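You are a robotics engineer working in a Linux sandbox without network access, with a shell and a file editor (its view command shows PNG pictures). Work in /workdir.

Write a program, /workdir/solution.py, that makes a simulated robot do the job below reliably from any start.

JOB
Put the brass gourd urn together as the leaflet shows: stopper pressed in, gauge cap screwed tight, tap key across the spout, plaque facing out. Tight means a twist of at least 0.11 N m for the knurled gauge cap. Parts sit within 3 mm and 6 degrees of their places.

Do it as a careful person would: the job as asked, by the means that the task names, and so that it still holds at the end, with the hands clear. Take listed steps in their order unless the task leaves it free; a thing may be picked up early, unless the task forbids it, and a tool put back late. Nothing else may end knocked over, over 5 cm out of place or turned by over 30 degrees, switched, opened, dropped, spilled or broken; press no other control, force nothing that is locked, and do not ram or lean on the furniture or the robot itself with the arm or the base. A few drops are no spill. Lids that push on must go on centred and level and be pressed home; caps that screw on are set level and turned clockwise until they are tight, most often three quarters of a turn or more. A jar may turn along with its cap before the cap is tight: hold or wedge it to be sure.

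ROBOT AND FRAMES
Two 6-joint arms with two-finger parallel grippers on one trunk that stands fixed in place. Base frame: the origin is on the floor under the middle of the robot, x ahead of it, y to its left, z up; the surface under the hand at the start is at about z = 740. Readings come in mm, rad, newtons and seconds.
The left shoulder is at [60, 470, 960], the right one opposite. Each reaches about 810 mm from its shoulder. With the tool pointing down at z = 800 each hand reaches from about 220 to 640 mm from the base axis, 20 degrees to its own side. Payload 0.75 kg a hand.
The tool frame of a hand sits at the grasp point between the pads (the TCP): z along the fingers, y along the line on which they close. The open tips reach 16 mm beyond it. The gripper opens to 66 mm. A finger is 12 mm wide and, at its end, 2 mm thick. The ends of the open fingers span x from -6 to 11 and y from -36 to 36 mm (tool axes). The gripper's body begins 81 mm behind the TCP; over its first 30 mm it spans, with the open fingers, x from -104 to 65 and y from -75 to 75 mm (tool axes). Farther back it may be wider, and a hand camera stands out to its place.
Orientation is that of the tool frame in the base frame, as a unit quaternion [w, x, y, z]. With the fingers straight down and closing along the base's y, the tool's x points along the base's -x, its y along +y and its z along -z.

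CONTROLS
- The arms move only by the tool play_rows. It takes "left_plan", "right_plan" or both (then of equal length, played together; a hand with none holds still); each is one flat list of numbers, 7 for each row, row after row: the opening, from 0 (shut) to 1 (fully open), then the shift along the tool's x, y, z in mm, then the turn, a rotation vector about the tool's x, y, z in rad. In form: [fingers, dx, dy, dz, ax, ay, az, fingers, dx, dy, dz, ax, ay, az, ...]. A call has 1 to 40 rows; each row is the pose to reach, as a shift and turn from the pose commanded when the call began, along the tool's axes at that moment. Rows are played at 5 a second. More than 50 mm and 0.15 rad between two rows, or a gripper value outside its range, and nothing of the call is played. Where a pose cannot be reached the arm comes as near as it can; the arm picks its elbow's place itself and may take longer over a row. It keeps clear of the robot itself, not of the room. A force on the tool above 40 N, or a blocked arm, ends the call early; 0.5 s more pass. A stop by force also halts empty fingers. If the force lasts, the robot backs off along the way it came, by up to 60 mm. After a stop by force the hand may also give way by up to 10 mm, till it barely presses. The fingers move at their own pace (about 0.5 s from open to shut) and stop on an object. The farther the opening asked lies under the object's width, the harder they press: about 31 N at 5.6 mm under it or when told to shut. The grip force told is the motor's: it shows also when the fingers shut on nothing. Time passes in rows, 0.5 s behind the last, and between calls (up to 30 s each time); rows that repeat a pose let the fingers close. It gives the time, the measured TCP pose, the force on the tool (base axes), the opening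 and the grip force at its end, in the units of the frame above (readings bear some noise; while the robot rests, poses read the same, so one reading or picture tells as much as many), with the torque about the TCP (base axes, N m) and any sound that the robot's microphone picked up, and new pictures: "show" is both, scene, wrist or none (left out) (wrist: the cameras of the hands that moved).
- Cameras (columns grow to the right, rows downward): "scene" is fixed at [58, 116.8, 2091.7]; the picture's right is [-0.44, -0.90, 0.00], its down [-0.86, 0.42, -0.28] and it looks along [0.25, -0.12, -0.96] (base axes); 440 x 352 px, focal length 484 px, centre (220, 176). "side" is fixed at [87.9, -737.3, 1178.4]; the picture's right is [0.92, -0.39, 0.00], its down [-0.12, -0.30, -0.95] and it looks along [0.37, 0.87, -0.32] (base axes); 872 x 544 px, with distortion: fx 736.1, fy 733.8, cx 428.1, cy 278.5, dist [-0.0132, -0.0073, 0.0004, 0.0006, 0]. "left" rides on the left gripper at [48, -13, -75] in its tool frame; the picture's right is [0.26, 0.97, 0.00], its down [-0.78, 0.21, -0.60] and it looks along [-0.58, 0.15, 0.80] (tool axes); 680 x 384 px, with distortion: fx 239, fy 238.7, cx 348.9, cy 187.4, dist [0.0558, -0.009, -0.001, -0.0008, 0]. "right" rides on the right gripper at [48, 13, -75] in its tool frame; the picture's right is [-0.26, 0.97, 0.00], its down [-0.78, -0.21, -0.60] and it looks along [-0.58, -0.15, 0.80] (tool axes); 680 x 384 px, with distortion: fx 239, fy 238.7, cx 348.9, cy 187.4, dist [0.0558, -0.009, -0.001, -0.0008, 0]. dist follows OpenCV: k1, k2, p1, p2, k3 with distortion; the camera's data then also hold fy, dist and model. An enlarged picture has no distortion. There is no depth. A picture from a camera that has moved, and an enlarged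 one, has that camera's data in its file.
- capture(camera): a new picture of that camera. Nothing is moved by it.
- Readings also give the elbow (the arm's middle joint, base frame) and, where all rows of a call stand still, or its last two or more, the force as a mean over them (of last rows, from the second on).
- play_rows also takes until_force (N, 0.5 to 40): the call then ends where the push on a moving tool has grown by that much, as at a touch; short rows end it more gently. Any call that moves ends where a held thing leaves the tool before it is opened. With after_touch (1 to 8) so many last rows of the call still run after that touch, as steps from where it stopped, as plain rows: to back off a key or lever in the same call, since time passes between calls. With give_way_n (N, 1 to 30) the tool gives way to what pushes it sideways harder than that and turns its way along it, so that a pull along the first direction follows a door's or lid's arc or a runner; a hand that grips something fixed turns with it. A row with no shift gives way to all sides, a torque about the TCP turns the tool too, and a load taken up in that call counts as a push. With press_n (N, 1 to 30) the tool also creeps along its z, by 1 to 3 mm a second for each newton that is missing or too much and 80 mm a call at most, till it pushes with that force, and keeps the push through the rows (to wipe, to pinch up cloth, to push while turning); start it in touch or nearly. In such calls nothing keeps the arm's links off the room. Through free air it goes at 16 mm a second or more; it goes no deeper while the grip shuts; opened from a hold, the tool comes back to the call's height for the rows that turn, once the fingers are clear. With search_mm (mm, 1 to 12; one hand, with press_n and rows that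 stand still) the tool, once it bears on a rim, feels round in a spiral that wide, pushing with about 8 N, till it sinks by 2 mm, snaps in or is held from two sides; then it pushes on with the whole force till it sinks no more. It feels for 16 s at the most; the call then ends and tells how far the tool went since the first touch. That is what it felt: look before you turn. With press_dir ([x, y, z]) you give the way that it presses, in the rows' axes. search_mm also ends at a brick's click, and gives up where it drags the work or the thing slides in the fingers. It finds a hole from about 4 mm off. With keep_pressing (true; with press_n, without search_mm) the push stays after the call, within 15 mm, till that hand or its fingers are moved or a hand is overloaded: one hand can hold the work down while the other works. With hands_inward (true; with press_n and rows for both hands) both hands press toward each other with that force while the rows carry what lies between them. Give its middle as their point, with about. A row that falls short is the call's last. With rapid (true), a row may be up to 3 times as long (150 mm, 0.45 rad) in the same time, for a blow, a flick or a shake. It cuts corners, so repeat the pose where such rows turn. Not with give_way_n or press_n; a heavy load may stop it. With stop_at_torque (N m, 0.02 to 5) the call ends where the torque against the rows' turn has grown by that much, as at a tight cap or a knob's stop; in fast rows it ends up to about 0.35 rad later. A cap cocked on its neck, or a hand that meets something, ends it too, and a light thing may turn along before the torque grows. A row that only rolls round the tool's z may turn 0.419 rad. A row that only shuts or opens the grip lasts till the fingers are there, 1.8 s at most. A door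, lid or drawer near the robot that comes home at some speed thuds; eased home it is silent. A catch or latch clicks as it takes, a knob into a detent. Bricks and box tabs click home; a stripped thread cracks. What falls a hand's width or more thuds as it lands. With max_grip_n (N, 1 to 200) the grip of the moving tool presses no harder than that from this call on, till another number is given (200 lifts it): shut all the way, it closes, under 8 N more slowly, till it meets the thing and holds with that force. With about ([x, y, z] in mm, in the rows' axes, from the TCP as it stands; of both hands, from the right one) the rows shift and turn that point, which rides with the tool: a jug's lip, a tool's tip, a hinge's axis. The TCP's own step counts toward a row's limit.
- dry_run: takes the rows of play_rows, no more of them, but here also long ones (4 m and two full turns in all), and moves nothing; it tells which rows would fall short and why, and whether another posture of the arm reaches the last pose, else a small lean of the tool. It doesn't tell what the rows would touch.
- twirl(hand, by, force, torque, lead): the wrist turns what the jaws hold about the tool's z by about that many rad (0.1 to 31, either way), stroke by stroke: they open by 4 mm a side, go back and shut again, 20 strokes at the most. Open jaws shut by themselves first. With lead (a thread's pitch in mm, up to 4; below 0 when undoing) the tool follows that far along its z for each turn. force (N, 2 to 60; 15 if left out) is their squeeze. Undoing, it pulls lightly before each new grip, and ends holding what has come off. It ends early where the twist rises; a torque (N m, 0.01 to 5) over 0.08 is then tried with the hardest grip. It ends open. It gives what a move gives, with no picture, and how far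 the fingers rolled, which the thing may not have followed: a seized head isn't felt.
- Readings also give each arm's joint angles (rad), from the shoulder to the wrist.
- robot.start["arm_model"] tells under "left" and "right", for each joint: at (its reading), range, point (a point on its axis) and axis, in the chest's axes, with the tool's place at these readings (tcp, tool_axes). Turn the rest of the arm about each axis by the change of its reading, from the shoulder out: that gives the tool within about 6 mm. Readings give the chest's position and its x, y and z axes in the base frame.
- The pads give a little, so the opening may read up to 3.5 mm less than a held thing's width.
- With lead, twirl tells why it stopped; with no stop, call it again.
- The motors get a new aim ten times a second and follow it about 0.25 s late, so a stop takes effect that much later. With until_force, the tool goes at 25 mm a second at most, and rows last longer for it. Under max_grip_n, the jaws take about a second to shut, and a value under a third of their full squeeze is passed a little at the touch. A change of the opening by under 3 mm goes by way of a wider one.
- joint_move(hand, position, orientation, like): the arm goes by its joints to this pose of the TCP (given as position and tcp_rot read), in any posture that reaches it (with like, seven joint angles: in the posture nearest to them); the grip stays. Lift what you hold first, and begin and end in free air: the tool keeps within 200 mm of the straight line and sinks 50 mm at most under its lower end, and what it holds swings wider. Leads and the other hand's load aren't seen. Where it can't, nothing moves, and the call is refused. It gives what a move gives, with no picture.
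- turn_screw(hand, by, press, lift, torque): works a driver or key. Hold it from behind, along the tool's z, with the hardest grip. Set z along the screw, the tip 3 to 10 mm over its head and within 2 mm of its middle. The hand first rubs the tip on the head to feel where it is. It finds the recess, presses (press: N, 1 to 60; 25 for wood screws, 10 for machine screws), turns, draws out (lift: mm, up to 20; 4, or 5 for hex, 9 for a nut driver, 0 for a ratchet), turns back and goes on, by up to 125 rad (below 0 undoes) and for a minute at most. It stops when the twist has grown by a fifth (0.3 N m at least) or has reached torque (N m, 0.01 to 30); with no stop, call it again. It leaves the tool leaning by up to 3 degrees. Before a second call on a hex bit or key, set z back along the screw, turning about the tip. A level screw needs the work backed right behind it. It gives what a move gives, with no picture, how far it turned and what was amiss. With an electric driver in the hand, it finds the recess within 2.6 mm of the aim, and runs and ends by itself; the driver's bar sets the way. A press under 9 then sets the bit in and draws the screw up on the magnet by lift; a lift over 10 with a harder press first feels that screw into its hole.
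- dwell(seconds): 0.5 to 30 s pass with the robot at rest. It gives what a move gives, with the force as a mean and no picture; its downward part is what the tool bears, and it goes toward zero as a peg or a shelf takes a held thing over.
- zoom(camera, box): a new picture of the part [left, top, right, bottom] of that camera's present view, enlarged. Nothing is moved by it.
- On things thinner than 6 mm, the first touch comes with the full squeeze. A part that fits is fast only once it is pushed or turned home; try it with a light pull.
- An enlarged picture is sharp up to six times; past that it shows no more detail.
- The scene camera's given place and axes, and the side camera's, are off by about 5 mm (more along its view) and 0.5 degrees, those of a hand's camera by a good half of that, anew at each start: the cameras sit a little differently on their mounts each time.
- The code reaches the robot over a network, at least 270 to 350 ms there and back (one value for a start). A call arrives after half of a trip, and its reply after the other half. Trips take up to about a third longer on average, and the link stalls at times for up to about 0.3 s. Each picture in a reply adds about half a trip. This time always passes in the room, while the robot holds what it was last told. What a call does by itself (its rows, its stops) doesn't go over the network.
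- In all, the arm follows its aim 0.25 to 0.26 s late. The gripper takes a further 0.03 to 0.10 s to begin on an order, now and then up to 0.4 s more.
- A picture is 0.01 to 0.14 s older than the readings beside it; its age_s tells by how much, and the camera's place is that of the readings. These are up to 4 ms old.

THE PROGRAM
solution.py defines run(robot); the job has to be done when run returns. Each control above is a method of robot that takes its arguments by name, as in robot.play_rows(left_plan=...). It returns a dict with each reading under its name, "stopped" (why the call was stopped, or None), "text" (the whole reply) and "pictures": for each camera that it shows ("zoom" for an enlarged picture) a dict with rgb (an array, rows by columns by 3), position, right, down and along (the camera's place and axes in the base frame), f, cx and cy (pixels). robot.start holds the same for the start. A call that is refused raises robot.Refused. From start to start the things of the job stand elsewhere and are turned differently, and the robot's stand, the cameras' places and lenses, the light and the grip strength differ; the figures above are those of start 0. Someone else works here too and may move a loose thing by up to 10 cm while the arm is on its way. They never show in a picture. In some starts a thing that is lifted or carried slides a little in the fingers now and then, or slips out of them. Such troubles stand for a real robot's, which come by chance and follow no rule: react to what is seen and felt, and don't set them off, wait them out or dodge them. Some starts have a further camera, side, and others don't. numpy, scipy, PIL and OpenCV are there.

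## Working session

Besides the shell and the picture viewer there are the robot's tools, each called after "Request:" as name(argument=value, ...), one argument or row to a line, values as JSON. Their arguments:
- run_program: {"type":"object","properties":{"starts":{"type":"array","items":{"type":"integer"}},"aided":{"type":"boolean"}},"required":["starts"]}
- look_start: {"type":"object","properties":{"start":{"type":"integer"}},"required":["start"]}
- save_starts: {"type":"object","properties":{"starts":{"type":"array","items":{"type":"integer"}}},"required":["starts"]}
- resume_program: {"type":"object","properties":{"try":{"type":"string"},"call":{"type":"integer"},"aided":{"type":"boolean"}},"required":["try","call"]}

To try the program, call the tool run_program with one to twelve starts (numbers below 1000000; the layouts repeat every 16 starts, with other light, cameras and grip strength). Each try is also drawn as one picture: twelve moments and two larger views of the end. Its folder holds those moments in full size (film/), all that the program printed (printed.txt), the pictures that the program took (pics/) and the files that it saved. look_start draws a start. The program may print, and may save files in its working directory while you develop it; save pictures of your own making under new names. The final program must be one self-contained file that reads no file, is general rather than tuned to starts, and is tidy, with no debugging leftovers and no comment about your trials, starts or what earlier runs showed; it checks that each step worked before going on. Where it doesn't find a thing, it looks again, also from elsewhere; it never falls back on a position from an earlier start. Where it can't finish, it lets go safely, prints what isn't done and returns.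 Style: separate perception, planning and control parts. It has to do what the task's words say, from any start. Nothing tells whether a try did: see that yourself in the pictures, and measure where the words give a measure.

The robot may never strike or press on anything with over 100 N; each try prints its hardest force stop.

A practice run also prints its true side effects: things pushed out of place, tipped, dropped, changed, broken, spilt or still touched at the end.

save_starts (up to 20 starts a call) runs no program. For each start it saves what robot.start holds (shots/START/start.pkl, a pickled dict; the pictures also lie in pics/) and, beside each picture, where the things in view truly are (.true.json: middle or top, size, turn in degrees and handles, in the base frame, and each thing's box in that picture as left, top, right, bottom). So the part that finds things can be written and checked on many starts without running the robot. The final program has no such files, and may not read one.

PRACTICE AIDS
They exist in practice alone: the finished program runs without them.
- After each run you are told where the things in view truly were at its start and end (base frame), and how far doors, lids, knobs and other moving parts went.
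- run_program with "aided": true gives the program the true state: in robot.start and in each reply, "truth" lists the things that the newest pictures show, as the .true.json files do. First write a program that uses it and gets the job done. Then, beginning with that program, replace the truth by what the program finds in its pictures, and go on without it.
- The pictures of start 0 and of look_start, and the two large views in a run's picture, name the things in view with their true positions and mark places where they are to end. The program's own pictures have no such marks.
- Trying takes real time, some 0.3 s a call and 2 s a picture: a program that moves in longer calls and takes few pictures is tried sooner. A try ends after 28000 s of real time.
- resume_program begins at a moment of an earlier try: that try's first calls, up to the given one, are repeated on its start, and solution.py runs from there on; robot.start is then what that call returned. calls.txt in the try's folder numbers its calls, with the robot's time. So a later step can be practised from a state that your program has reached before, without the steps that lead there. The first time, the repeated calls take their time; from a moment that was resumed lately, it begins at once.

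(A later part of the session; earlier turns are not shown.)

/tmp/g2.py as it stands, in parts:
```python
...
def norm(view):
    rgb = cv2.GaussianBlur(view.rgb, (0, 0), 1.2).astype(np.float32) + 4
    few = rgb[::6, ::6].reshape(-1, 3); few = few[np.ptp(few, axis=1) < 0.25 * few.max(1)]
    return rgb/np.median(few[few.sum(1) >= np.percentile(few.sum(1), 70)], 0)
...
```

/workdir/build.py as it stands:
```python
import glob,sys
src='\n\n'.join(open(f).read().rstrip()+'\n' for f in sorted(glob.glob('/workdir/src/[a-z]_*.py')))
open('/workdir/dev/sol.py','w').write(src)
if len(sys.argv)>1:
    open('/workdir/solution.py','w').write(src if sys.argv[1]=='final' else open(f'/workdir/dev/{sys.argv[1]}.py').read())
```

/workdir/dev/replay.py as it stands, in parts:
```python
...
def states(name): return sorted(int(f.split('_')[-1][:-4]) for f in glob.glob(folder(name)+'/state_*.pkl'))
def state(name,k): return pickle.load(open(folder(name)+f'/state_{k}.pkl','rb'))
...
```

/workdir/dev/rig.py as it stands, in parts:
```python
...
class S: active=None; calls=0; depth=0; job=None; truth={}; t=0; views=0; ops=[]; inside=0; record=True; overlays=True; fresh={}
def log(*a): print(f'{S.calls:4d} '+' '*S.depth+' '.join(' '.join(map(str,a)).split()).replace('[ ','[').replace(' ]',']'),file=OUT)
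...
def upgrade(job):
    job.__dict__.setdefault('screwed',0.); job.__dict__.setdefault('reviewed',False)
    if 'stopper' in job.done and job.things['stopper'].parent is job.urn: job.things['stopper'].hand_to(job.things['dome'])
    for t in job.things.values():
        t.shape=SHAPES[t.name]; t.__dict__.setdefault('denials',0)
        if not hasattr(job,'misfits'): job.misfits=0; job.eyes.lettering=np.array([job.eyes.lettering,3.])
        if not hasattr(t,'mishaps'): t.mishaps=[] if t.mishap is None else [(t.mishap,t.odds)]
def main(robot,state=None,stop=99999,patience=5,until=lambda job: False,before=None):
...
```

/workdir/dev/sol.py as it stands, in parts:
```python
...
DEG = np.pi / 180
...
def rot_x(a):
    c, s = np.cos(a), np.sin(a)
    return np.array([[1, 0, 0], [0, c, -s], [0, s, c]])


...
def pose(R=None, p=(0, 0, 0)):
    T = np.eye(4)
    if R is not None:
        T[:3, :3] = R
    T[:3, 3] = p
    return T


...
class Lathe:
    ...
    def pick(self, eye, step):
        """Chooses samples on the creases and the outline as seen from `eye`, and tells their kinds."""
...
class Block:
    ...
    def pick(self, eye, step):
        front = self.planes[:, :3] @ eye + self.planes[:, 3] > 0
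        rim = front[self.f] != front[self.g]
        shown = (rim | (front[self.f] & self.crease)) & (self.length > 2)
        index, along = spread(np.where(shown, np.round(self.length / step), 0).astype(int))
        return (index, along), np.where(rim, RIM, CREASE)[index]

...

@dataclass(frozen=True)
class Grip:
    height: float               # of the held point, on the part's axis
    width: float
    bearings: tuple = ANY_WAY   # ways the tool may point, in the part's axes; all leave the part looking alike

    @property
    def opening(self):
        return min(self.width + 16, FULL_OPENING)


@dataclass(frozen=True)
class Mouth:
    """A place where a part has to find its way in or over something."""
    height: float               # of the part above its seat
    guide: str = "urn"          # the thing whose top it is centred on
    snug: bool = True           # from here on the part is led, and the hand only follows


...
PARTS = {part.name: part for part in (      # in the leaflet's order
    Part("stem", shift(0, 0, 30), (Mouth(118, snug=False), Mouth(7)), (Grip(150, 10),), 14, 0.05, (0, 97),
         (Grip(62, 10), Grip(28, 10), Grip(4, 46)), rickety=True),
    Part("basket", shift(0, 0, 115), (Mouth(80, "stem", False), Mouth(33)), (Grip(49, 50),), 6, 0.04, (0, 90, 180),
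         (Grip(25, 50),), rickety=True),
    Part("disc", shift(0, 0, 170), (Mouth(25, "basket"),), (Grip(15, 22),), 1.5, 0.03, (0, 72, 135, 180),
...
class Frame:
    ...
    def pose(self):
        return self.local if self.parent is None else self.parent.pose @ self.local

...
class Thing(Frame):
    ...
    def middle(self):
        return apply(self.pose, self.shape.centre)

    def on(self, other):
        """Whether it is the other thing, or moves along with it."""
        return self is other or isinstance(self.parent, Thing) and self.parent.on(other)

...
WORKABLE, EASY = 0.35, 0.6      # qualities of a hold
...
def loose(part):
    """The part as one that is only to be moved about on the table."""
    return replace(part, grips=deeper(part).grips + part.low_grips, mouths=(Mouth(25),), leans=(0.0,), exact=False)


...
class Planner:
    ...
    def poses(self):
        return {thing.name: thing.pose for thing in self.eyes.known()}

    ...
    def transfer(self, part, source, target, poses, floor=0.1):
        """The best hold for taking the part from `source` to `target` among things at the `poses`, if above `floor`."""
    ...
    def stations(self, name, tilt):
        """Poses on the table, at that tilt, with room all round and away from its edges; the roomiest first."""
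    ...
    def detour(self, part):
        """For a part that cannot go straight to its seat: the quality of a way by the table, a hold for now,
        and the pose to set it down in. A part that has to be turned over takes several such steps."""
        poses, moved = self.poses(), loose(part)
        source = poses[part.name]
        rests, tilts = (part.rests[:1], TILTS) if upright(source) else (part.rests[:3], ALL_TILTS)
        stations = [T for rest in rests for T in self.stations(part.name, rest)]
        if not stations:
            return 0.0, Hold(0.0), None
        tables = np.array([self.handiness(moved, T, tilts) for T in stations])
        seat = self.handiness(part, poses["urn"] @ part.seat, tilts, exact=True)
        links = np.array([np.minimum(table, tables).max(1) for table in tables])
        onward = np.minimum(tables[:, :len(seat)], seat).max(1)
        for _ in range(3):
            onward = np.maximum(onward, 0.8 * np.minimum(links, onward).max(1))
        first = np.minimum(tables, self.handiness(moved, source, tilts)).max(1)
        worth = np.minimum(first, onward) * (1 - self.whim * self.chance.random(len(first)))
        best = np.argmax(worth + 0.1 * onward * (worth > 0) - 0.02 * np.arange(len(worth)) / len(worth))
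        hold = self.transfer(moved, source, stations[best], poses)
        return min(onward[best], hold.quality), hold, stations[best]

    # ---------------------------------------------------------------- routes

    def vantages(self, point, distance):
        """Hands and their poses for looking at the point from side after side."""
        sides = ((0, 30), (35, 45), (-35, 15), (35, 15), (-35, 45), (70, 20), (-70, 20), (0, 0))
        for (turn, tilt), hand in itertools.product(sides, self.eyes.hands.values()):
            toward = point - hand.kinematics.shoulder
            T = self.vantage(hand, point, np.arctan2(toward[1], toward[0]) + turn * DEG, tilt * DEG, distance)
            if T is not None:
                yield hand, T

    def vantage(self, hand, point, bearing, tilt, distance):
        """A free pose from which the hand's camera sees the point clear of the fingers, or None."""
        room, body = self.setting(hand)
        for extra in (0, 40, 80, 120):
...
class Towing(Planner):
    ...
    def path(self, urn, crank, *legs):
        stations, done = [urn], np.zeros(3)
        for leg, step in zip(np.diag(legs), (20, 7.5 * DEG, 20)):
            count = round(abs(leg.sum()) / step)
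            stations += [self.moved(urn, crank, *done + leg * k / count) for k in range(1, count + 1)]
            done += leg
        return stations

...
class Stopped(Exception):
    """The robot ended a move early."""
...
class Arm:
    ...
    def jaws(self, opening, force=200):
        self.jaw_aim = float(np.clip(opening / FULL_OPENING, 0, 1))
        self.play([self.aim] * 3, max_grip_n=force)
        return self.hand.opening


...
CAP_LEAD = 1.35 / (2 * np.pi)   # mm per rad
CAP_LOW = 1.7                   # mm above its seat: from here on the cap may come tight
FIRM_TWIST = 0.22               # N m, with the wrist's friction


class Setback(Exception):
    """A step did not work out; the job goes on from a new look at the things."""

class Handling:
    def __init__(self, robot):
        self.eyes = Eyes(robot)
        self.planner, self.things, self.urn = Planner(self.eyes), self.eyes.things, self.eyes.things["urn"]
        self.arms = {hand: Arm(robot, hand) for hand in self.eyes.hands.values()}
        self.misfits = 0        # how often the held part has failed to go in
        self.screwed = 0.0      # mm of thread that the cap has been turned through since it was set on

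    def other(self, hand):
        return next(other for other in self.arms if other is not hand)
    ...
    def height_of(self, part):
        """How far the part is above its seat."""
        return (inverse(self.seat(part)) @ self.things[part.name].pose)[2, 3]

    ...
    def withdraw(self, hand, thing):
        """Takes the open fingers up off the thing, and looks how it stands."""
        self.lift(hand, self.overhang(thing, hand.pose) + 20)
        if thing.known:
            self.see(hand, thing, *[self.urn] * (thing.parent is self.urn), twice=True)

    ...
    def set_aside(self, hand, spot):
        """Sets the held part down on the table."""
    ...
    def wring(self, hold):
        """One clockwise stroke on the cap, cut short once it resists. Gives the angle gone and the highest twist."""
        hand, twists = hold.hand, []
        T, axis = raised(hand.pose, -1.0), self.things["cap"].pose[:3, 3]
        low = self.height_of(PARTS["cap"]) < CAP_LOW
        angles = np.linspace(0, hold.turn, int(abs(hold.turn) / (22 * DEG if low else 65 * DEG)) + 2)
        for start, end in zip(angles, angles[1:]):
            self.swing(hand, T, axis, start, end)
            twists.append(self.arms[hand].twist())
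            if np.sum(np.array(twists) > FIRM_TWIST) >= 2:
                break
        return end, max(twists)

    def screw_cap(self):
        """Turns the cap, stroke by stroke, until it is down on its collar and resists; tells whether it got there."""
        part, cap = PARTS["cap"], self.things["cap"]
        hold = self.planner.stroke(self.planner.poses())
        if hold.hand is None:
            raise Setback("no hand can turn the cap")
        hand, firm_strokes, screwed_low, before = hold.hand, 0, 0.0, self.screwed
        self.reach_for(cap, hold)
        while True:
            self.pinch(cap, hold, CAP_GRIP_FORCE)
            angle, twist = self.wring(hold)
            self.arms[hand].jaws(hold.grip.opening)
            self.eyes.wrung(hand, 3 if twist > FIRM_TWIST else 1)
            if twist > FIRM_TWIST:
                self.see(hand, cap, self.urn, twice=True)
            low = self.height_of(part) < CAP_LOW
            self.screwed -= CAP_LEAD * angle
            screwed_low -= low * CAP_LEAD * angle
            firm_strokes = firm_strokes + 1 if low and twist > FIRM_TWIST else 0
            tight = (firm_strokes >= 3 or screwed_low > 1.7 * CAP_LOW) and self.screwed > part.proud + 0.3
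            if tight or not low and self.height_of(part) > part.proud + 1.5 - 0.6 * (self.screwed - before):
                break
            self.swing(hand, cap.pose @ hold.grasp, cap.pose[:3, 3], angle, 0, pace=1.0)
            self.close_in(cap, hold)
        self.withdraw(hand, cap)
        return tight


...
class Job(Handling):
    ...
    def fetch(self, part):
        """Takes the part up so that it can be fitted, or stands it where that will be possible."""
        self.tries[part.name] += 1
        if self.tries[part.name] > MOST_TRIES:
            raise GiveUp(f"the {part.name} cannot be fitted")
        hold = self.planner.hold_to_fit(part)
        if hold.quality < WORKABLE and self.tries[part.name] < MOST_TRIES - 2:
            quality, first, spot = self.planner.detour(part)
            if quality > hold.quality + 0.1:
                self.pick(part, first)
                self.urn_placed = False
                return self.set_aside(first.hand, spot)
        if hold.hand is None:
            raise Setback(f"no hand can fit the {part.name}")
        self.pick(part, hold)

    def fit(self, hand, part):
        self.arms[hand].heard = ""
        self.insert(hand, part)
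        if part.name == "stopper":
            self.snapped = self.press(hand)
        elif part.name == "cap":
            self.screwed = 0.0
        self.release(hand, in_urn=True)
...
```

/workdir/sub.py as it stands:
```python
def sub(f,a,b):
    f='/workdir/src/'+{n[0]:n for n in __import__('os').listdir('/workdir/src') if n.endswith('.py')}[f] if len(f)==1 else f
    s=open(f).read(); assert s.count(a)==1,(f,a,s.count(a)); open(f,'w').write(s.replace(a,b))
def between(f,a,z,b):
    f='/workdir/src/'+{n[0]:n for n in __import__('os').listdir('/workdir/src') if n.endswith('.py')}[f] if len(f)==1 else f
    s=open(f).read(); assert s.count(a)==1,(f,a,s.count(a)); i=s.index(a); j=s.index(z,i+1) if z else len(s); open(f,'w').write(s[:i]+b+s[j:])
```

```bash
cd /workdir; python - <<'E'
from sub import *
sub('i','''FIRM_TWIST = 0.22               # N m, with the wrist's friction

''','''FIRM_TWIST = 0.22               # N m, with the wrist's friction
LOW_STROKE = -80 * DEG          # over a longer stroke, a tight cap works its way out of the pads

''')
sub('i','''class Handling:
''','''@dataclass
class Thread:
    """How far the cap has been screwed since it was set on."""
    turned: float = 0.0         # mm along the thread
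    turned_low: float = 0.0     # of that, close to the seat
    firm_strokes: int = 0       # how many of the last strokes it has resisted there

    def note(self, angle, low, firm):
        self.turned -= CAP_LEAD * angle
        self.turned_low -= low * CAP_LEAD * angle
        self.firm_strokes = self.firm_strokes + 1 if low and firm else 0

    def tight(self):
        return (self.firm_strokes >= 3 or self.turned_low > 1.7 * CAP_LOW) and self.turned > PARTS["cap"].proud + 0.3


class Handling:
''')
sub('i','''        self.screwed = 0.0      # mm of thread that the cap has been turned through since it was set on
''','''        self.thread = Thread()
''')
sub('i','''        angles = np.linspace(0, hold.turn, int(abs(hold.turn) / (22 * DEG if low else 65 * DEG)) + 2)
''','''        turn, step = (max(hold.turn, LOW_STROKE), 22 * DEG) if low else (hold.turn, 65 * DEG)
        angles = np.linspace(0, turn, int(abs(turn) / step) + 2)
''')
sub('i','''        hand, firm_strokes, screwed_low, before = hold.hand, 0, 0.0, self.screwed
''','''        hand, thread, before = hold.hand, self.thread, self.thread.turned
''')
sub('i','''            low = self.height_of(part) < CAP_LOW
            self.screwed -= CAP_LEAD * angle
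            screwed_low -= low * CAP_LEAD * angle
            firm_strokes = firm_strokes + 1 if low and twist > FIRM_TWIST else 0
            tight = (firm_strokes >= 3 or screwed_low > 1.7 * CAP_LOW) and self.screwed > part.proud + 0.3
            if tight or not low and self.height_of(part) > part.proud + 1.5 - 0.6 * (self.screwed - before):
                break
''','''            height = self.height_of(part)
            thread.note(angle, height < CAP_LOW, twist > FIRM_TWIST)
            if thread.tight() or height > max(CAP_LOW, part.proud + 1.5 - 0.6 * (thread.turned - before)):
                break
''')
sub('i','''        self.withdraw(hand, cap)
        return tight''','''        self.withdraw(hand, cap)
        return thread.tight()''')
sub('j','self.screwed = 0.0','self.thread = Thread()')
sub('/workdir/dev/rig.py',"job.__dict__.setdefault('screwed',0.);","job.__dict__.setdefault('thread',Thread());")
E
grep -n "screwed" src/*.py | cut -c1-140; python build.py; cat dev/t_inj.py; cat res.sh
```

```text
src/b_models.py:136:    proud: float = 0.0          # how high above the seat it rests before it is pressed or screwed home
src/i_handling.py:18:    """How far the cap has been screwed since it was set on."""
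src/j_job.py:182:        """Whether the part stands in its seat, if not yet pressed or screwed home."""
import sys; sys.path.insert(0,'/workdir/dev')
import rig, os
from sol import *
def inject(drops,rng):
    _insert=Job.insert
    def insert(self,hand,part):
        if part.name in drops:
            drops.remove(part.name); arm=self.arms[hand]
            def drive(aims,**k):
                del arm.drive
                n=int(rng.integers(3,max(5,int(.6*len(aims))))); arm.drive(aims[:n],touching=True)
                rig.log('INJECT drop',part.name,'row',n,'of',len(aims),hand.held.pose[:3,3])
                arm.jaws(min(hand.opening+14,66)); arm.jaws(0); raise Stopped('left the tool')
            arm.drive=drive
        return _insert(self,hand,part)
    Job.insert=insert
def run(robot):
    s=int(os.getcwd().split('start')[-1]); rng=np.random.default_rng(s)
    names=list(PARTS); inject([names[(k*3+s)%9] for k in range(3)],rng); rig.main(robot,patience=12)
#!/bin/bash
# res.sh RUN_START CALL [python kwargs]: make solution.py resume from that checkpoint
d=/workdir/runs/$(printf %03d $((10#${1%_*})))_start${1#*_}
ls $d/state_$2.pkl >/dev/null || ls $d | grep state | tr '\n' ' '
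cat > /workdir/dev/t_res.py <<F
import sys; sys.path.insert(0,'/workdir/dev')
import rig
def run(robot): rig.main(robot,'$d/state_$2.pkl',$3)
F
cd /workdir; python build.py t_res; basename $d
```

```bash
cd /workdir; for f in $(grep -l INJECT runs/*/log.txt); do echo "== $f $(tail -1 $f | cut -c1-120)"; grep -E "INJECT" $f | cut -c1-100; done; grep -l "left the tool" runs/*/log.txt runs/*/printed.txt 2>/dev/null | xargs -n1 dirname | sort -u | tr '\n' ' '; echo; grep -H -A60 "left the tool" runs/0[345]*/log.txt | grep -E " search " | cut -c1-100
```

```text
== runs/043_start34/log.txt  541  look urn.73 tube.84 dH0.3 seat[0.2 0.1 9.7][0 0] in[1 0 0] t32/-0 e[-0.7 -0.9 0.6]
 108  INJECT drop basket row 3 of 24 [486.7 199.8 795.]
 341  INJECT drop stopper row 3 of 27 [294.1 -13.1 796.4]
== runs/043_start35/log.txt  552   look stopper.78 dH0.8
 303  INJECT drop disc row 4 of 23 [371.3 95.7 821.9]
== runs/043_start39/log.txt  248 end sim 270.5 real 363 setbacks 12 left ['stem', 'basket', 'disc', 'dome', 'stopper', 'key', 'tube', 'cap', 'plaque
  48  INJECT drop stem row 18 of 32 [536.1 96.8 880.3]
== runs/043_start42/log.txt  474  free_hands
  46  INJECT drop stem row 4 of 33 [495.7 82.9 786.3]
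 262  INJECT drop dome row 9 of 21 [461. -222.6 890.8]
== runs/043_start45/log.txt  436    weigh 1 s0.48 l103 h-162 | 1 s0.47 l97 h177 | -1 s0.43 l102 h147 | -1 s0.42 l103 h161 [318.1 346.8 762.1] true (
  45  INJECT drop stem row 11 of 21 [415.3 69.6 914.6]
== runs/043_start47/log.txt  527   look rack.98 key.93 dH0.2
 229  INJECT drop disc row 4 of 28 [442.9 222.8 809.1]
== runs/043_start53/log.txt  531 release right
 173  INJECT drop disc row 12 of 25 [459.9 73.6 869.5]
 363  INJECT drop key row 3 of 11 [380.6 -80.2 811.9]
== runs/043_start56/log.txt  535 release right
 183  INJECT drop disc row 7 of 24 [428.3 106.7 849.5]
 412  INJECT drop key row 18 of 40 [353.6 -129.2 801.8]
== runs/047_start216/log.txt  751 end sim 1349.4 real 788 setbacks 8 left ['plaque']
 623  INJECT drop plaque row 5 of 11 [360.4 23.5 804.]
== runs/048_start216/log.txt  938 end sim 1698.0 real 453 setbacks 1 left []
 623 INJECT flat drop 25 [350. 110.3 784.1]
 888 INJECT dome askew 0.8505607080153009
== runs/049_start216/log.txt  972 end sim 1852.4 real 526 setbacks 1 left ['dome']
 623 INJECT flat drop -25 [350. 110. 784.3]
 697 INJECT dome askew 0.7635102455155571
== runs/050_start216/log.txt  774 end sim 1319.2 real 261 setbacks 0 left []
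 641 INJECT dome askew 0.9650534289175103
 692 INJECT false alarm
== runs/051_start216/log.txt  696 end sim 1182.0 real 127 setbacks 0 left []
 641 INJECT dome askew 0.9650531437368836
runs/033_start7 runs/037_start0 runs/038_start0 runs/040_start17 runs/040_start28 runs/042_start28 runs/043_start34 runs/043_start35 runs/043_start39 runs/043_start42 runs/043_start45 runs/043_start47 runs/043_start53 runs/043_start56 runs/044_start208 runs/046_start221 runs/047_start216 runs/048_start216 runs/049_start216 runs/055_start321 runs/057_start326 runs/057_start327 
runs/042_start28/log.txt- 130  search basket
runs/043_start34/log.txt- 128  search basket
runs/043_start34/log.txt- 361  search stopper
runs/043_start34/log.txt- 424  search stopper
runs/043_start35/log.txt- 321  search disc
runs/043_start35/log.txt- 398  search disc
runs/043_start39/log.txt-  70  search stem
runs/043_start42/log.txt-  65  search stem
runs/043_start42/log.txt- 281  search dome
runs/043_start45/log.txt-  65  search stem
runs/043_start45/log.txt- 130  search stem
runs/043_start47/log.txt- 250  search disc
runs/043_start47/log.txt- 304  search disc
runs/043_start47/log.txt- 361  search disc
runs/043_start53/log.txt- 193  search disc
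runs/043_start53/log.txt- 383  search key
runs/043_start56/log.txt- 204  search disc
runs/043_start56/log.txt- 432  search key
runs/043_start56/log.txt- 487  search key
runs/047_start216/log.txt- 643  search plaque
runs/048_start216/log.txt- 643  search plaque
runs/048_start216/log.txt- 700  search plaque
runs/049_start216/log.txt- 643  search plaque
```

```bash
cd /workdir; cat > dev/t_inj2.py <<'E'
import sys; sys.path.insert(0,'/workdir/dev')
import rig, os
from sol import *
def inject(drops,rng,lo=.2,hi=.9):
    _insert=Job.insert
    def insert(self,hand,part):
        if part.name in drops:
            drops.remove(part.name); arm=self.arms[hand]
            def drive(aims,**k):
                del arm.drive
                n=max(2,int(rng.uniform(lo,hi)*len(aims))); arm.drive(aims[:n],touching=True)
                rig.log('INJECT drop',part.name,'row',n,'of',len(aims),hand.held.pose[:3,3])
                arm.jaws(min(hand.opening+14,66)); arm.jaws(0); raise Stopped('left the tool')
            arm.drive=drive
        return _insert(self,hand,part)
    Job.insert=insert
def run(robot):
    s=int(os.getcwd().split('start')[-1]); rng=np.random.default_rng(s); names=['tube','cap']
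    def before(job): job.done=[n for n in PARTS if n not in names]
    inject(list(names),rng); rig.main(robot,patience=8,before=before,until=lambda job: 'cap' in job.done or rig.S.calls>900)
E
python build.py t_inj2; cat lo.sh lg.sh
```

```text
#!/bin/bash
# very short outline
f=/workdir/runs/$(printf %03d $((10#${1%_*})))_start${1#*_}/log.txt
grep -v -E "^ *[0-9]+ +(look|sink|OTHER|lowered|release|insert|fetch|calibrate|wring|settle|read_plaque|press|above|free_hands|survey|EXTRA|find urn True|screw_cap|tow (left|right)|STOPPED)" $f | python3 -c "
import sys,re
out=[];last=None
for l in sys.stdin:
    l=re.sub(r' +',' ',l).strip(); l=re.sub(r' seat\[.*','',l) if 'DONE' in l else l
    l=re.sub(r' \|.*?(\[)',r' \1',l,count=1) if 'weigh' in l else l
    l=l.replace(' turn0','').replace('pick ','').replace('Setback','').replace('.0,',',').replace('.0]',']').replace('array','').replace('left','L').replace('right','R').replace('tilt','t').replace(' is not where it should be',' ?')
    k=l.split()[1] if len(l.split())>1 else ''
    if k=='weigh' and last=='weigh': out.pop()
    last=k; out.append(l[:110])
print('|'.join(out))"
#!/bin/bash
# lg.sh RUN_START from to : compact log;  lg.sh RUN_START : outline only
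f=/workdir/runs/$(printf %03d $((10#${1%_*})))_start${1#*_}/log.txt
if [ -z "$2" ]; then grep -v -E "^ *[0-9]+ +(look|sink|OTHER|lowered|release|insert|fetch|calibrate|wring|settle|read_plaque|press)" $f | sed -E 's/ +/ /g; s/^ //; s/ turn0//; s/pick //; s/Setback//' | cut -c1-${W:-140} | paste -s -d'|'
else awk -v a=$2 -v b=${3:-99999} '$1+0>=a && $1+0<=b' $f | sed -E 's/ +/ /g; s/^ //' | cut -c1-${W:-150}; fi
```

Request:
run_program(
  starts=[402,403,405,410],
  aided=true,
)

```text
start 402: the program ran to its end; ended at 1120 s after 511 calls; force stops 0; side effects: none; picture: runs/058_start402/film.png
truly, at the start (base frame, mm): brass gourd urn middle [469.0, 20.0, 814.0], turned -63.0 degrees; riser stem middle [564.0, 232.0, 822.0], turned 3.0 degrees; herb basket middle [462.0, 226.0, 767.0], turned 177.0 degrees; spreader disc middle [351.0, 220.0, 748.0], turned 112.0 degrees; brass dome middle [446.0, -210.0, 792.0], turned 112.0 degrees; tap key middle [284.0, -125.0, 767.0], turned -90.0 degrees; sight tube middle [284.0, -225.0, 789.0], turned 90.0 degrees; red tea plaque middle [284.0, 60.0, 766.0], turned -90.0 degrees; brass stopper middle [277.0, -14.0, 759.0], turned -156.0 degrees; knurled gauge cap middle [350.0, -164.0, 758.0], turned -78.0 degrees; yellow packet middle [324.0, 305.0, 749.0], turned -86.0 degrees; green packet middle [409.0, 305.0, 749.0], turned -90.0 degrees; blue packet middle [494.0, 305.0, 749.0], turned -94.0 degrees; gourd urn leaflet middle [749.0, 15.0, 873.0], turned -82.0 degrees
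truly, at the end (base frame, mm): brass gourd urn middle [477.0, 21.0, 814.0], turned -82.0 degrees; riser stem middle [564.0, 232.0, 822.0], turned 3.0 degrees; herb basket middle [462.0, 226.0, 767.0], turned 177.0 degrees; spreader disc middle [351.0, 220.0, 748.0], turned 112.0 degrees; brass dome middle [446.0, -210.0, 792.0], turned 112.0 degrees; tap key middle [284.0, -125.0, 767.0], turned -90.0 degrees; sight tube middle [518.0, -65.0, 835.0], turned 135.0 degrees; red tea plaque middle [284.0, 60.0, 766.0], turned -90.0 degrees; brass stopper middle [277.0, -14.0, 759.0], turned -156.0 degrees; knurled gauge cap middle [517.0, -65.0, 869.0], turned -93.0 degrees; gourd urn leaflet middle [749.0, 15.0, 873.0], turned -82.0 degrees; red gift box right front ear middle [339.0, 404.0, 741.0], turned to -0.0 degrees (shut 90.0, open 0.0); red gift box inner wall middle [285.0, 530.0, 741.0], turned to -0.0 degrees (shut 90.0, open 0.0); red gift box wall top middle [313.0, 530.0, 741.0], turned to -0.0 degrees (shut 90.0, open 0.0); yellow packet middle [324.0, 305.0, 749.0], turned -86.0 degrees; red gift box front wall middle [341.0, 530.0, 741.0], turned to -0.0 degrees (shut 90.0, open 0.0)
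truly, parts that move: red gift box right front ear turns from 90 (shut) to 0 (open) degrees: -0 at the start, -0 to -0 on the way, -0 at the end; red gift box inner wall turns from 90 (shut) to 0 (open) degrees: -0 at the start, -0 to -0 on the way, -0 at the end; red gift box wall top turns from 90 (shut) to 0 (open) degrees: -0 at the start, -0 to -0 on the way, -0 at the end; red gift box front wall turns from 90 (shut) to 0 (open) degrees: -0 at the start, -0 to -0 on the way, -0 at the end; red gift box right side turns from 90 (shut) to 0 (open) degrees: 0 at the start, 0 to 0 on the way, 0 at the end
Setback: left the tool
Setback: left the tool

start 403: the program ran to its end; ended at 793 s after 353 calls; force stops 0; side effects: none; picture: runs/058_start403/film.png
truly, at the start (base frame, mm): brass gourd urn middle [430.0, -72.0, 814.0], turned -93.0 degrees; riser stem middle [584.0, -139.0, 822.0], turned 1.0 degrees; herb basket middle [462.0, 102.0, 767.0], turned -178.0 degrees; spreader disc middle [349.0, 115.0, 748.0], turned -101.0 degrees; brass dome middle [544.0, -258.0, 792.0], turned 94.0 degrees; tap key middle [284.0, -175.0, 767.0], turned -90.0 degrees; sight tube middle [284.0, -275.0, 789.0], turned 90.0 degrees; red tea plaque middle [284.0, 10.0, 766.0], turned -90.0 degrees; brass stopper middle [433.0, -220.0, 759.0], turned -111.0 degrees; knurled gauge cap middle [270.0, -101.0, 758.0], turned -78.0 degrees; yellow packet middle [324.0, 255.0, 749.0], turned -86.0 degrees; green packet middle [409.0, 255.0, 749.0], turned -90.0 degrees; blue packet middle [494.0, 255.0, 749.0], turned -94.0 degrees; orange tin middle [579.0, 260.0, 749.0], turned -90.0 degrees; red gift box right front ear middle [339.0, 354.0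, 741.0], turned to -0.0 degrees (shut 90.0, open 0.0); red gift box right side middle [434.0, 354.0, 741.0], turned to 0.0 degrees (shut 90.0, open 0.0)
truly, at the end (base frame, mm): brass gourd urn middle [431.0, -83.0, 814.0], turned -109.0 degrees; riser stem middle [584.0, -139.0, 822.0], turned 1.0 degrees; herb basket middle [462.0, 102.0, 767.0], turned -178.0 degrees; spreader disc middle [349.0, 115.0, 748.0], turned -101.0 degrees; brass dome middle [544.0, -258.0, 792.0], turned 94.0 degrees; tap key middle [284.0, -175.0, 767.0], turned -90.0 degrees; sight tube middle [429.0, -177.0, 835.0], turned 117.0 degrees; red tea plaque middle [284.0, 10.0, 766.0], turned -90.0 degrees; brass stopper middle [433.0, -220.0, 759.0], turned -112.0 degrees; knurled gauge cap middle [428.0, -177.0, 869.0], turned -111.0 degrees; red gift box inner wall middle [285.0, 480.0, 741.0], turned to -0.0 degrees (shut 90.0, open 0.0); red gift box wall top middle [313.0, 480.0, 741.0], turned to -0.0 degrees (shut 90.0, open 0.0); red gift box front wall middle [341.0, 480.0, 741.0], turned to -0.0 degrees (shut 90.0, open 0.0); red gift box right front ear middle [339.0, 354.0, 741.0], turned to -0.0 degrees (shut 90.0, open 0.0); red gift box middle [434.0, 480.0, 741.0], turned -90.0 degrees; red gift box right side middle [434.0, 354.0, 741.0], turned to 0.0 degrees (shut 90.0, open 0.0)
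truly, parts that move: red gift box right front ear turns from 90 (shut) to 0 (open) degrees: -0 at the start, -0 to -0 on the way, -0 at the end; red gift box right side turns from 90 (shut) to 0 (open) degrees: 0 at the start, 0 to 0 on the way, 0 at the end; red gift box inner wall turns from 90 (shut) to 0 (open) degrees: -0 at the start, -0 to -0 on the way, -0 at the end; red gift box wall top turns from 90 (shut) to 0 (open) degrees: -0 at the start, -0 to -0 on the way, -0 at the end; red gift box front wall turns from 90 (shut) to 0 (open) degrees: -0 at the start, -0 to -0 on the way, -0 at the end
Setback: left the tool
Setback: left the tool

start 405: the program ran to its end; ended at 845 s after 399 calls; force stops 0; side effects: none; picture: runs/058_start405/film.png
truly, at the start (base frame, mm): brass gourd urn middle [500.0, -28.0, 814.0], turned -84.0 degrees; riser stem middle [624.0, 221.0, 822.0], turned 118.0 degrees; herb basket middle [462.0, 140.0, 767.0], turned 146.0 degrees; spreader disc middle [345.0, 182.0, 748.0], turned -67.0 degrees; brass dome middle [581.0, -217.0, 792.0], turned 178.0 degrees; tap key middle [334.0, -125.0, 767.0], turned -90.0 degrees; sight tube middle [334.0, -225.0, 789.0], turned 90.0 degrees; red tea plaque middle [334.0, 60.0, 766.0], turned -90.0 degrees; brass stopper middle [464.0, -235.0, 759.0], turned 148.0 degrees; knurled gauge cap middle [333.0, -15.0, 758.0], turned 30.0 degrees; yellow packet middle [374.0, 305.0, 749.0], turned -86.0 degrees; green packet middle [459.0, 305.0, 749.0], turned -90.0 degrees; blue packet middle [544.0, 305.0, 749.0], turned -94.0 degrees; red gift box right front ear middle [389.0, 404.0, 741.0], turned to -0.0 degrees (shut 90.0, open 0.0); red gift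 box right side middle [484.0, 404.0, 741.0], turned to 0.0 degrees (shut 90.0, open 0.0); orange tin middle [629.0, 310.0, 749.0], turned -90.0 degrees
truly, at the end (base frame, mm): brass gourd urn middle [501.0, -33.0, 814.0], turned -85.0 degrees; riser stem middle [624.0, 221.0, 822.0], turned 118.0 degrees; herb basket middle [462.0, 140.0, 767.0], turned 146.0 degrees; spreader disc middle [345.0, 182.0, 748.0], turned -67.0 degrees; brass dome middle [581.0, -217.0, 792.0], turned 178.0 degrees; tap key middle [334.0, -125.0, 767.0], turned -90.0 degrees; sight tube middle [538.0, -120.0, 835.0], turned 14.0 degrees; red tea plaque middle [334.0, 60.0, 766.0], turned -90.0 degrees; brass stopper middle [464.0, -235.0, 759.0], turned 148.0 degrees; knurled gauge cap middle [537.0, -120.0, 869.0], turned 178.0 degrees; red gift box inner wall middle [335.0, 530.0, 741.0], turned to -0.0 degrees (shut 90.0, open 0.0); red gift box right front ear middle [389.0, 404.0, 741.0], turned to -0.0 degrees (shut 90.0, open 0.0); red gift box wall top middle [363.0, 530.0, 741.0], turned to -0.0 degrees (shut 90.0, open 0.0); gourd urn leaflet middle [827.0, 26.0, 873.0], turned -83.0 degrees; yellow packet middle [374.0, 305.0, 749.0], turned -86.0 degrees; red gift box front wall middle [391.0, 530.0, 741.0], turned to -0.0 degrees (shut 90.0, open 0.0)
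truly, parts that move: red gift box right front ear turns from 90 (shut) to 0 (open) degrees: -0 at the start, -0 to -0 on the way, -0 at the end; red gift box right side turns from 90 (shut) to 0 (open) degrees: 0 at the start, 0 to 0 on the way, 0 at the end; red gift box inner wall turns from 90 (shut) to 0 (open) degrees: -0 at the start, -0 to -0 on the way, -0 at the end; red gift box wall top turns from 90 (shut) to 0 (open) degrees: -0 at the start, -0 to -0 on the way, -0 at the end; red gift box front wall turns from 90 (shut) to 0 (open) degrees: -0 at the start, -0 to -0 on the way, -0 at the end
Setback: left the tool
Setback: stopped in row 8 (right hand): the held thing left the tool; the commanded pose is now the measured one

start 410: the program ran to its end; ended at 419 s after 176 calls; force stops 0; side effects: none; picture: runs/058_start410/film.png
truly, at the start (base frame, mm): brass gourd urn middle [436.0, -81.0, 814.0], turned -90.0 degrees; riser stem middle [506.0, 81.0, 822.0], turned -78.0 degrees; herb basket middle [405.0, 71.0, 767.0], turned 14.0 degrees; spreader disc middle [306.0, 98.0, 748.0], turned -73.0 degrees; brass dome middle [433.0, -266.0, 792.0], turned -69.0 degrees; tap key middle [284.0, -175.0, 767.0], turned -90.0 degrees; sight tube middle [284.0, -275.0, 789.0], turned 90.0 degrees; red tea plaque middle [284.0, 10.0, 766.0], turned -90.0 degrees; brass stopper middle [600.0, -123.0, 759.0], turned -40.0 degrees; knurled gauge cap middle [337.0, -314.0, 758.0], turned -140.0 degrees; yellow packet middle [324.0, 255.0, 749.0], turned -86.0 degrees; green packet middle [409.0, 255.0, 749.0], turned -90.0 degrees; blue packet middle [494.0, 255.0, 749.0], turned -94.0 degrees; gourd urn leaflet middle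 [770.0, -116.0, 873.0], turned -94.0 degrees; orange tin middle [579.0, 260.0, 749.0], turned -90.0 degrees; red gift box right front ear middle [339.0, 354.0, 741.0], turned to -0.0 degrees (shut 90.0, open 0.0)
truly, at the end (base frame, mm): brass gourd urn middle [436.0, -81.0, 814.0], turned -90.0 degrees; riser stem middle [506.0, 81.0, 822.0], turned -78.0 degrees; herb basket middle [405.0, 71.0, 767.0], turned 14.0 degrees; spreader disc middle [306.0, 98.0, 748.0], turned -73.0 degrees; brass dome middle [433.0, -266.0, 792.0], turned -69.0 degrees; tap key middle [284.0, -175.0, 767.0], turned -90.0 degrees; sight tube middle [416.0, -228.0, 746.0], turned -79.0 degrees; red tea plaque middle [284.0, 10.0, 766.0], turned -90.0 degrees; brass stopper middle [600.0, -123.0, 759.0], turned -40.0 degrees; knurled gauge cap middle [337.0, -314.0, 758.0], turned -140.0 degrees; red gift box inner wall middle [285.0, 480.0, 741.0], turned to -0.0 degrees (shut 90.0, open 0.0); red gift box wall top middle [313.0, 480.0, 741.0], turned to -0.0 degrees (shut 90.0, open 0.0); red gift box front wall middle [341.0, 480.0, 741.0], turned to -0.0 degrees (shut 90.0, open 0.0); red gift box right front ear middle [339.0, 354.0, 741.0], turned to -0.0 degrees (shut 90.0, open 0.0); yellow packet middle [324.0, 255.0, 749.0], turned -86.0 degrees; red gift box middle [434.0, 480.0, 741.0], turned -90.0 degrees
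truly, parts that move: red gift box right front ear turns from 90 (shut) to 0 (open) degrees: -0 at the start, -0 to -0 on the way, -0 at the end; red gift box inner wall turns from 90 (shut) to 0 (open) degrees: -0 at the start, -0 to -0 on the way, -0 at the end; red gift box wall top turns from 90 (shut) to 0 (open) degrees: -0 at the start, -0 to -0 on the way, -0 at the end; red gift box front wall turns from 90 (shut) to 0 (open) degrees: -0 at the start, -0 to -0 on the way, -0 at the end; red gift box right side turns from 90 (shut) to 0 (open) degrees: 0 at the start, 0 to 0 on the way, 0 at the end
Setback: left the tool
Setback: no hand can fit the tube
Setback: no hand can fit the tube
Setback: no hand can fit the tube
Setback: no hand can fit the tube
Setback: no hand can fit the tube
Setback: no hand can fit the tube
Setback: no hand can fit the tube
```

```bash
cd /workdir; for n in 58_402 58_403 58_405 58_410; do echo "== $n"; ./lo.sh $n | cut -c1-2200; grep -h "wring" runs/0${n/_/_start}/log.txt | awk '{printf "%s/%s/%s ",$3,$4,$5}'; echo; done; grep -n -B12 -A3 STOPPED runs/058_start405/log.txt | cut -c1-140
```

```text
== 58_402
29 tube R q1.00 t28|45 INJECT drop tube row 13 of 34 [378.7 -116.9 836.4]|47 !! Stopped('L the tool')|65 search tube|65 identify tube|75 weigh 48 s0.77 l90 h25 [438.8 -59.6 745.8] true ([432, -57, 746], 90)|75 tow plan turn 0 to [534.5 54.3] -63 59|109 detour 0.44 (([360., 35.]), 'lean90')|109 tube R q0.44 t120|122 regain R|124 weigh 39 s0.90 l92 h23 [439.1 -60. 800.] true ([432, -57, 800], 92)|126 set_aside R|156 search tube|156 identify tube|180 weigh 147 s0.93 l90 h90 [362.3 81.6 745.6] true ([356, 84, 746], 90)|180 tube L q0.48 t53|195 regain L|197 weigh 46 s0.86 l90 h91 [363.3 85.6 804.5] true ([357, 86, 805], 90)|235 DONE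 tube|235 cap R q0.91 t28|252 INJECT drop cap row 17 of 22 [525.8 -65.1 932.2]|254 !! Stopped('L the tool')|272 search cap|272 identify cap|282 weigh 48 s0.80 l0 h-71 [525.1 -65.5 758.6] true ([519, -64, 758], 0)|282 cap R q0.81 t32|511 DONE cap|511 dev stop|511 end sim 1118.3 real 1026 setbacks 2 L []
4/-100/h4.8 -5/-100/h4.6 17/-100/h4.2 7/-100/h3.8 -0/-100/h3.4 2/-100/h3.0 -2/-100/h2.6 9/-100/h2.2 10/-100/h1.8 -5/-80/h1.5 27/-80/h1.2 11/-80/h0.7 23/-80/h0.7 23/-80/h0.6 10/-80/h0.5 33/-80/h0.6 17/-80/h0.6 22/-80/h0.4 24/-80/h0.5 
== 58_403
26 tube R q1.00 t16|41 INJECT drop tube row 17 of 53 [314.1 -223. 826.5]|43 !! Stopped('L the tool')|59 search tube|59 identify tube|75 weigh 155 s0.80 l90 h-155 [365.1 -167.6 745.8] true ([363, -168, 746], 90)|75 detour 0.33 (([348.2, -208.2]), 'lean90')|75 tube R q0.33 t110|87 regain R|89 weigh 17 s0.00 l89 h-154 [364.2 -169.3 799.6] true ([363, -170, 801], 91)|91 set_aside R|121 search tube|121 identify tube|137 weigh 144 s0.77 l90 h-45 [387.7 -234.7 745.7] true ([385, -236, 746], 90)|137 tube R q0.44 t58|149 regain R|151 weigh 22 s0.00 l91 h-42 [386.8 -234.4 802.] true ([385, -236, 803], 89)|191 DONE tube|191 cap R q0.93 t32|207 INJECT drop cap row 15 of 18 [458.2 -160.3 918.7]|209 !! Stopped('L the tool')|225 inspect cap|353 DONE cap|353 dev stop|353 end sim 790.9 real 687 setbacks 2 L []
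1/-120/h4.8 13/-120/h4.7 5/-120/h4.4 1/-120/h4.0 13/-120/h3.7 5/-120/h3.2 5/-120/h2.8 7/-120/h2.4 5/-120/h2.1 40/-80/h1.7 30/-80/h0.8 28/-60/h0.6 
== 58_405
29 tube R q1.00 t16|46 INJECT drop tube row 25 of 31 [501.9 -140.9 904.8]|48 !! Stopped('L the tool')|66 search tube|66 identify tube|86 weigh 150 s0.87 l90 h174 [450.5 -135.5 745.6] true ([447, -133, 746], 90)|86 tube R q0.57 t53|99 regain R|101 weigh 43 s0.92 l90 h173 [453.4 -136.3 804.] true ([448, -134, 804], 90)|132 DONE tube|132 cap R q0.92 t28|150 !! Stopped('stopped in row 8 (R hand): the held thing L the tool; the commanded pose is now the measured o|168 search cap|168 identify cap|184 weigh 74 s0.86 l90 h-77 [367.7 -59.8 753.6] true ([364, -58, 753], 90)|184 detour 0.43 (([440. , -121.5]), 'lean90')|184 cap R q0.43 t90|194 regain R|196 weigh 10 s0.00 l88 h-79 [367.7 -59.9 780.1] true ([363, -57, 781], 88)|198 set_aside R|226 search cap|226 identify cap|242 weigh 76 s0.85 l90 h-90 [438.5 -138.4 753.7] true ([434, -136, 753], 90)|242 cap R q0.66 t53|253 regain R|255 weigh 21 s0.64 l89 h-91 [438.1 -138.4 780.7] true ([433, -136, 781], 90)|399 DONE cap|399 dev stop|399 end sim 842.8 real 746 setbacks 2 L []
-7/-120/h4.7 6/-120/h4.6 0/-120/h4.2 5/-120/h3.8 5/-120/h3.4 2/-120/h2.9 14/-120/h2.5 2/-120/h2.0 4/-80/h1.6 27/-80/h1.2 34/-80/h0.4 23/-80/h0.3 
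== 58_410
29 tube R q1.00 t16|44 INJECT drop tube row 28 of 55 [360.7 -208.7 855.9]|46 !! Stopped('L the tool')|64 search tube|64 identify tube|84 weigh 94 s0.80 l90 h-169 [424.2 -229.4 745.6] true ([416, -228, 746], 90)|84 detour 0.00 (([580., -240.]), 'lean0')|84 !! ('no hand can fit the tube')|101 detour 0.00 (([580., -240.]), 'lean0')|101 !! ('no hand can fit the tube')|116 detour 0.00 (([580., -240.]), 'lean0')|116 !! ('no hand can fit the tube')|131 detour 0.00 (([580., -240.]), 'lean0')|131 !! ('no hand can fit the tube')|146 detour 0.00 (([580., -240.]), 'lean0')|146 !! ('no hand can fit the tube')|161 detour 0.00 (([580., -240.]), 'lean0')|161 !! ('no hand can fit the tube')|176 detour 0.00 (([580., -240.]), 'lean0')|176 !! ('no hand can fit the tube')|176 dev stop|176 end sim 412.2 real 1414 setbacks 8 L ['tube', 'cap']

66- 131  look urn.80 dome.81 tube.75 dH0.5 seat[-0.5 0.2 -0.][0 0] e[-0.8 0.6 -0.2]
67- 132  OTHER urn.76 dome.82 tube.94 stopper.89 dH0.1 seat[-0.4 0.3 -0.3][0 1] e[-0.3 0.5 -0.4]
68- 132 DONE tube seat[-0.4 0.3 -0.3][0 1] e[-0.3 0.5 -0.4]
69- 132 fetch cap
70- 132  pick cap right q0.92 tilt28 turn0
71- 135   look plaque.53 stand.70 cap.82 dH0.6
72- 136   OTHER urn.68 rack.82 plaque.84 stand.71 cap.95 dH0.6
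73- 140   look stand.71 cap.79 dH0.2
74- 143   look cap.80 dH0.3
75- 148   look stand.71 cap.76 dH0.5 in[-1 0 1] t28/-0
76- 149   OTHER urn.72 rack.85 plaque.81 stand.71 cap.85 dH0.3 in[-1 0 1] t28/-0
77- 149 insert right cap
78: 150  STOPPED stopped in row 8 (right hand): the held thing left the tool; the commanded pose is now the measured one
79- 150  !! Stopped('stopped in row 8 (right hand): the held thing left the tool; the commanded pose is now the measured one')
80- 150 free_hands
81- 153 survey
```

View /workdir/runs/058_start410/film/11_419s.png

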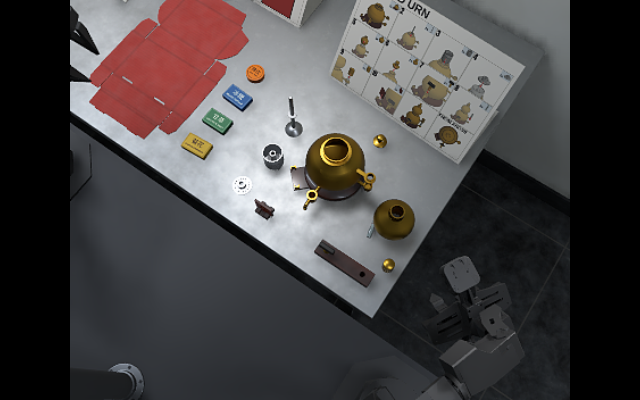

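```bash
cd /workdir; cat > /tmp/i4.py <<'E'
import sys; sys.path.insert(0,'/workdir/dev')
from replay import *
S.record=False
print(states('58_410'))
job=state('58_410',84)[0]; upgrade(job); P=job.planner; part=PARTS['tube']; poses=P.poses(); src=poses['tube']
print(src)
for without in ([],['dome'],['rack','key'],['cap'],['urn']):
    ps={k:v for k,v in poses.items() if k not in without}
    for name,p,T in (('as is',loose(part),src),('flipped',loose(part),src@pose(rot_x(np.pi),(0,0,90))),('middle',replace(loose(part),grips=(Grip(60,12),)),src)):
        t=time.time(); h=P.transfer(p,T,T,ps); print(without,name,round(h.quality,2),h.hand and (h.hand.name,round(np.arccos(-h.grasp[2,2])/DEG)),round(time.time()-t,1))
E
python /tmp/i4.py
```

```text
[0, 4, 17, 29, 43, 46, 84, 101, 116, 131, 146, 161, 176]
[[   0.2   -0.    -1.   468.6]
 [  -1.    -0.    -0.2 -220.5]
 [  -0.     1.    -0.   745.8]
 [   0.     0.     0.     1. ]]
[] as is 0.0 None 0.1
[] flipped 0.0 None 0.1
[] middle 0.0 None 0.1
['dome'] as is 0.51 ('right', 63) 0.1
['dome'] flipped 0.3 ('right', 142) 0.1
['dome'] middle 0.39 ('right', 58) 0.1
['rack', 'key'] as is 0.0 None 0.1
['rack', 'key'] flipped 0.0 None 0.1
['rack', 'key'] middle 0.0 None 0.1
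['cap'] as is 0.0 None 0.1
['cap'] flipped 0.0 None 0.1
['cap'] middle 0.0 None 0.1
['urn'] as is 0.0 None 0.1
['urn'] flipped 0.0 None 0.1
['urn'] middle 0.0 None 0.1
```

```bash
cd /workdir; python - <<'E'
from sub import *
sub('g','''        return min(onward[best], hold.quality), hold, stations[best]
''','''        return min(onward[best], hold.quality), hold, stations[best]

    def clearing(self, part):
        """Another part that keeps the hands from this one, with a hold for it and a pose to stand it in; or None."""
        poses, things = self.poses(), self.eyes.things
        source = poses[part.name]
        for other in PARTS.values():
            thing = things[other.name]
            near = np.linalg.norm(thing.middle() - things[part.name].middle()) < 160
            for spot in self.stations(other.name, 0) if near and thing.parent is self.eyes.table else ():
                if other is not part and self.transfer(loose(part), source, source, {**poses, other.name: spot}).hand:
                    hold = self.transfer(loose(other), thing.pose, spot, poses, floor=WORKABLE)
                    if hold.hand:
                        return other, hold, spot
        return None
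''')
sub('j','''            if quality > hold.quality + 0.1:
                self.pick(part, first)
                self.urn_placed = False
                return self.set_aside(first.hand, spot)
        if hold.hand is None:
            raise Setback(f"no hand can fit the {part.name}")
        self.pick(part, hold)
''','''            if quality > hold.quality + 0.1:
                return self.move(part, first, spot)
        if hold.hand:
            return self.pick(part, hold)
        clearing = self.planner.clearing(part)
        if clearing is None:
            raise Setback(f"no hand can fit the {part.name}")
        self.move(*clearing)

    def move(self, part, hold, spot):
        """Takes the part to another spot on the table."""
        self.pick(part, hold)
        self.urn_placed = False
        self.set_aside(hold.hand, spot)
''')
E
python build.py; cat > /tmp/i4.py <<'E'
import sys; sys.path.insert(0,'/workdir/dev')
from replay import *
S.record=False
job=state('58_410',84)[0]; upgrade(job); P=job.planner; part=PARTS['tube']
t=time.time(); r=P.clearing(part); print(r and (r[0].name,r[1].quality,r[1].hand.name,r[2][:3,3]),time.time()-t)
E
python /tmp/i4.py
```

```text
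('dome', np.float64(0.9150435742466546), 'right', array([ 580., -240.,  740.])) 0.1741621494293213
```

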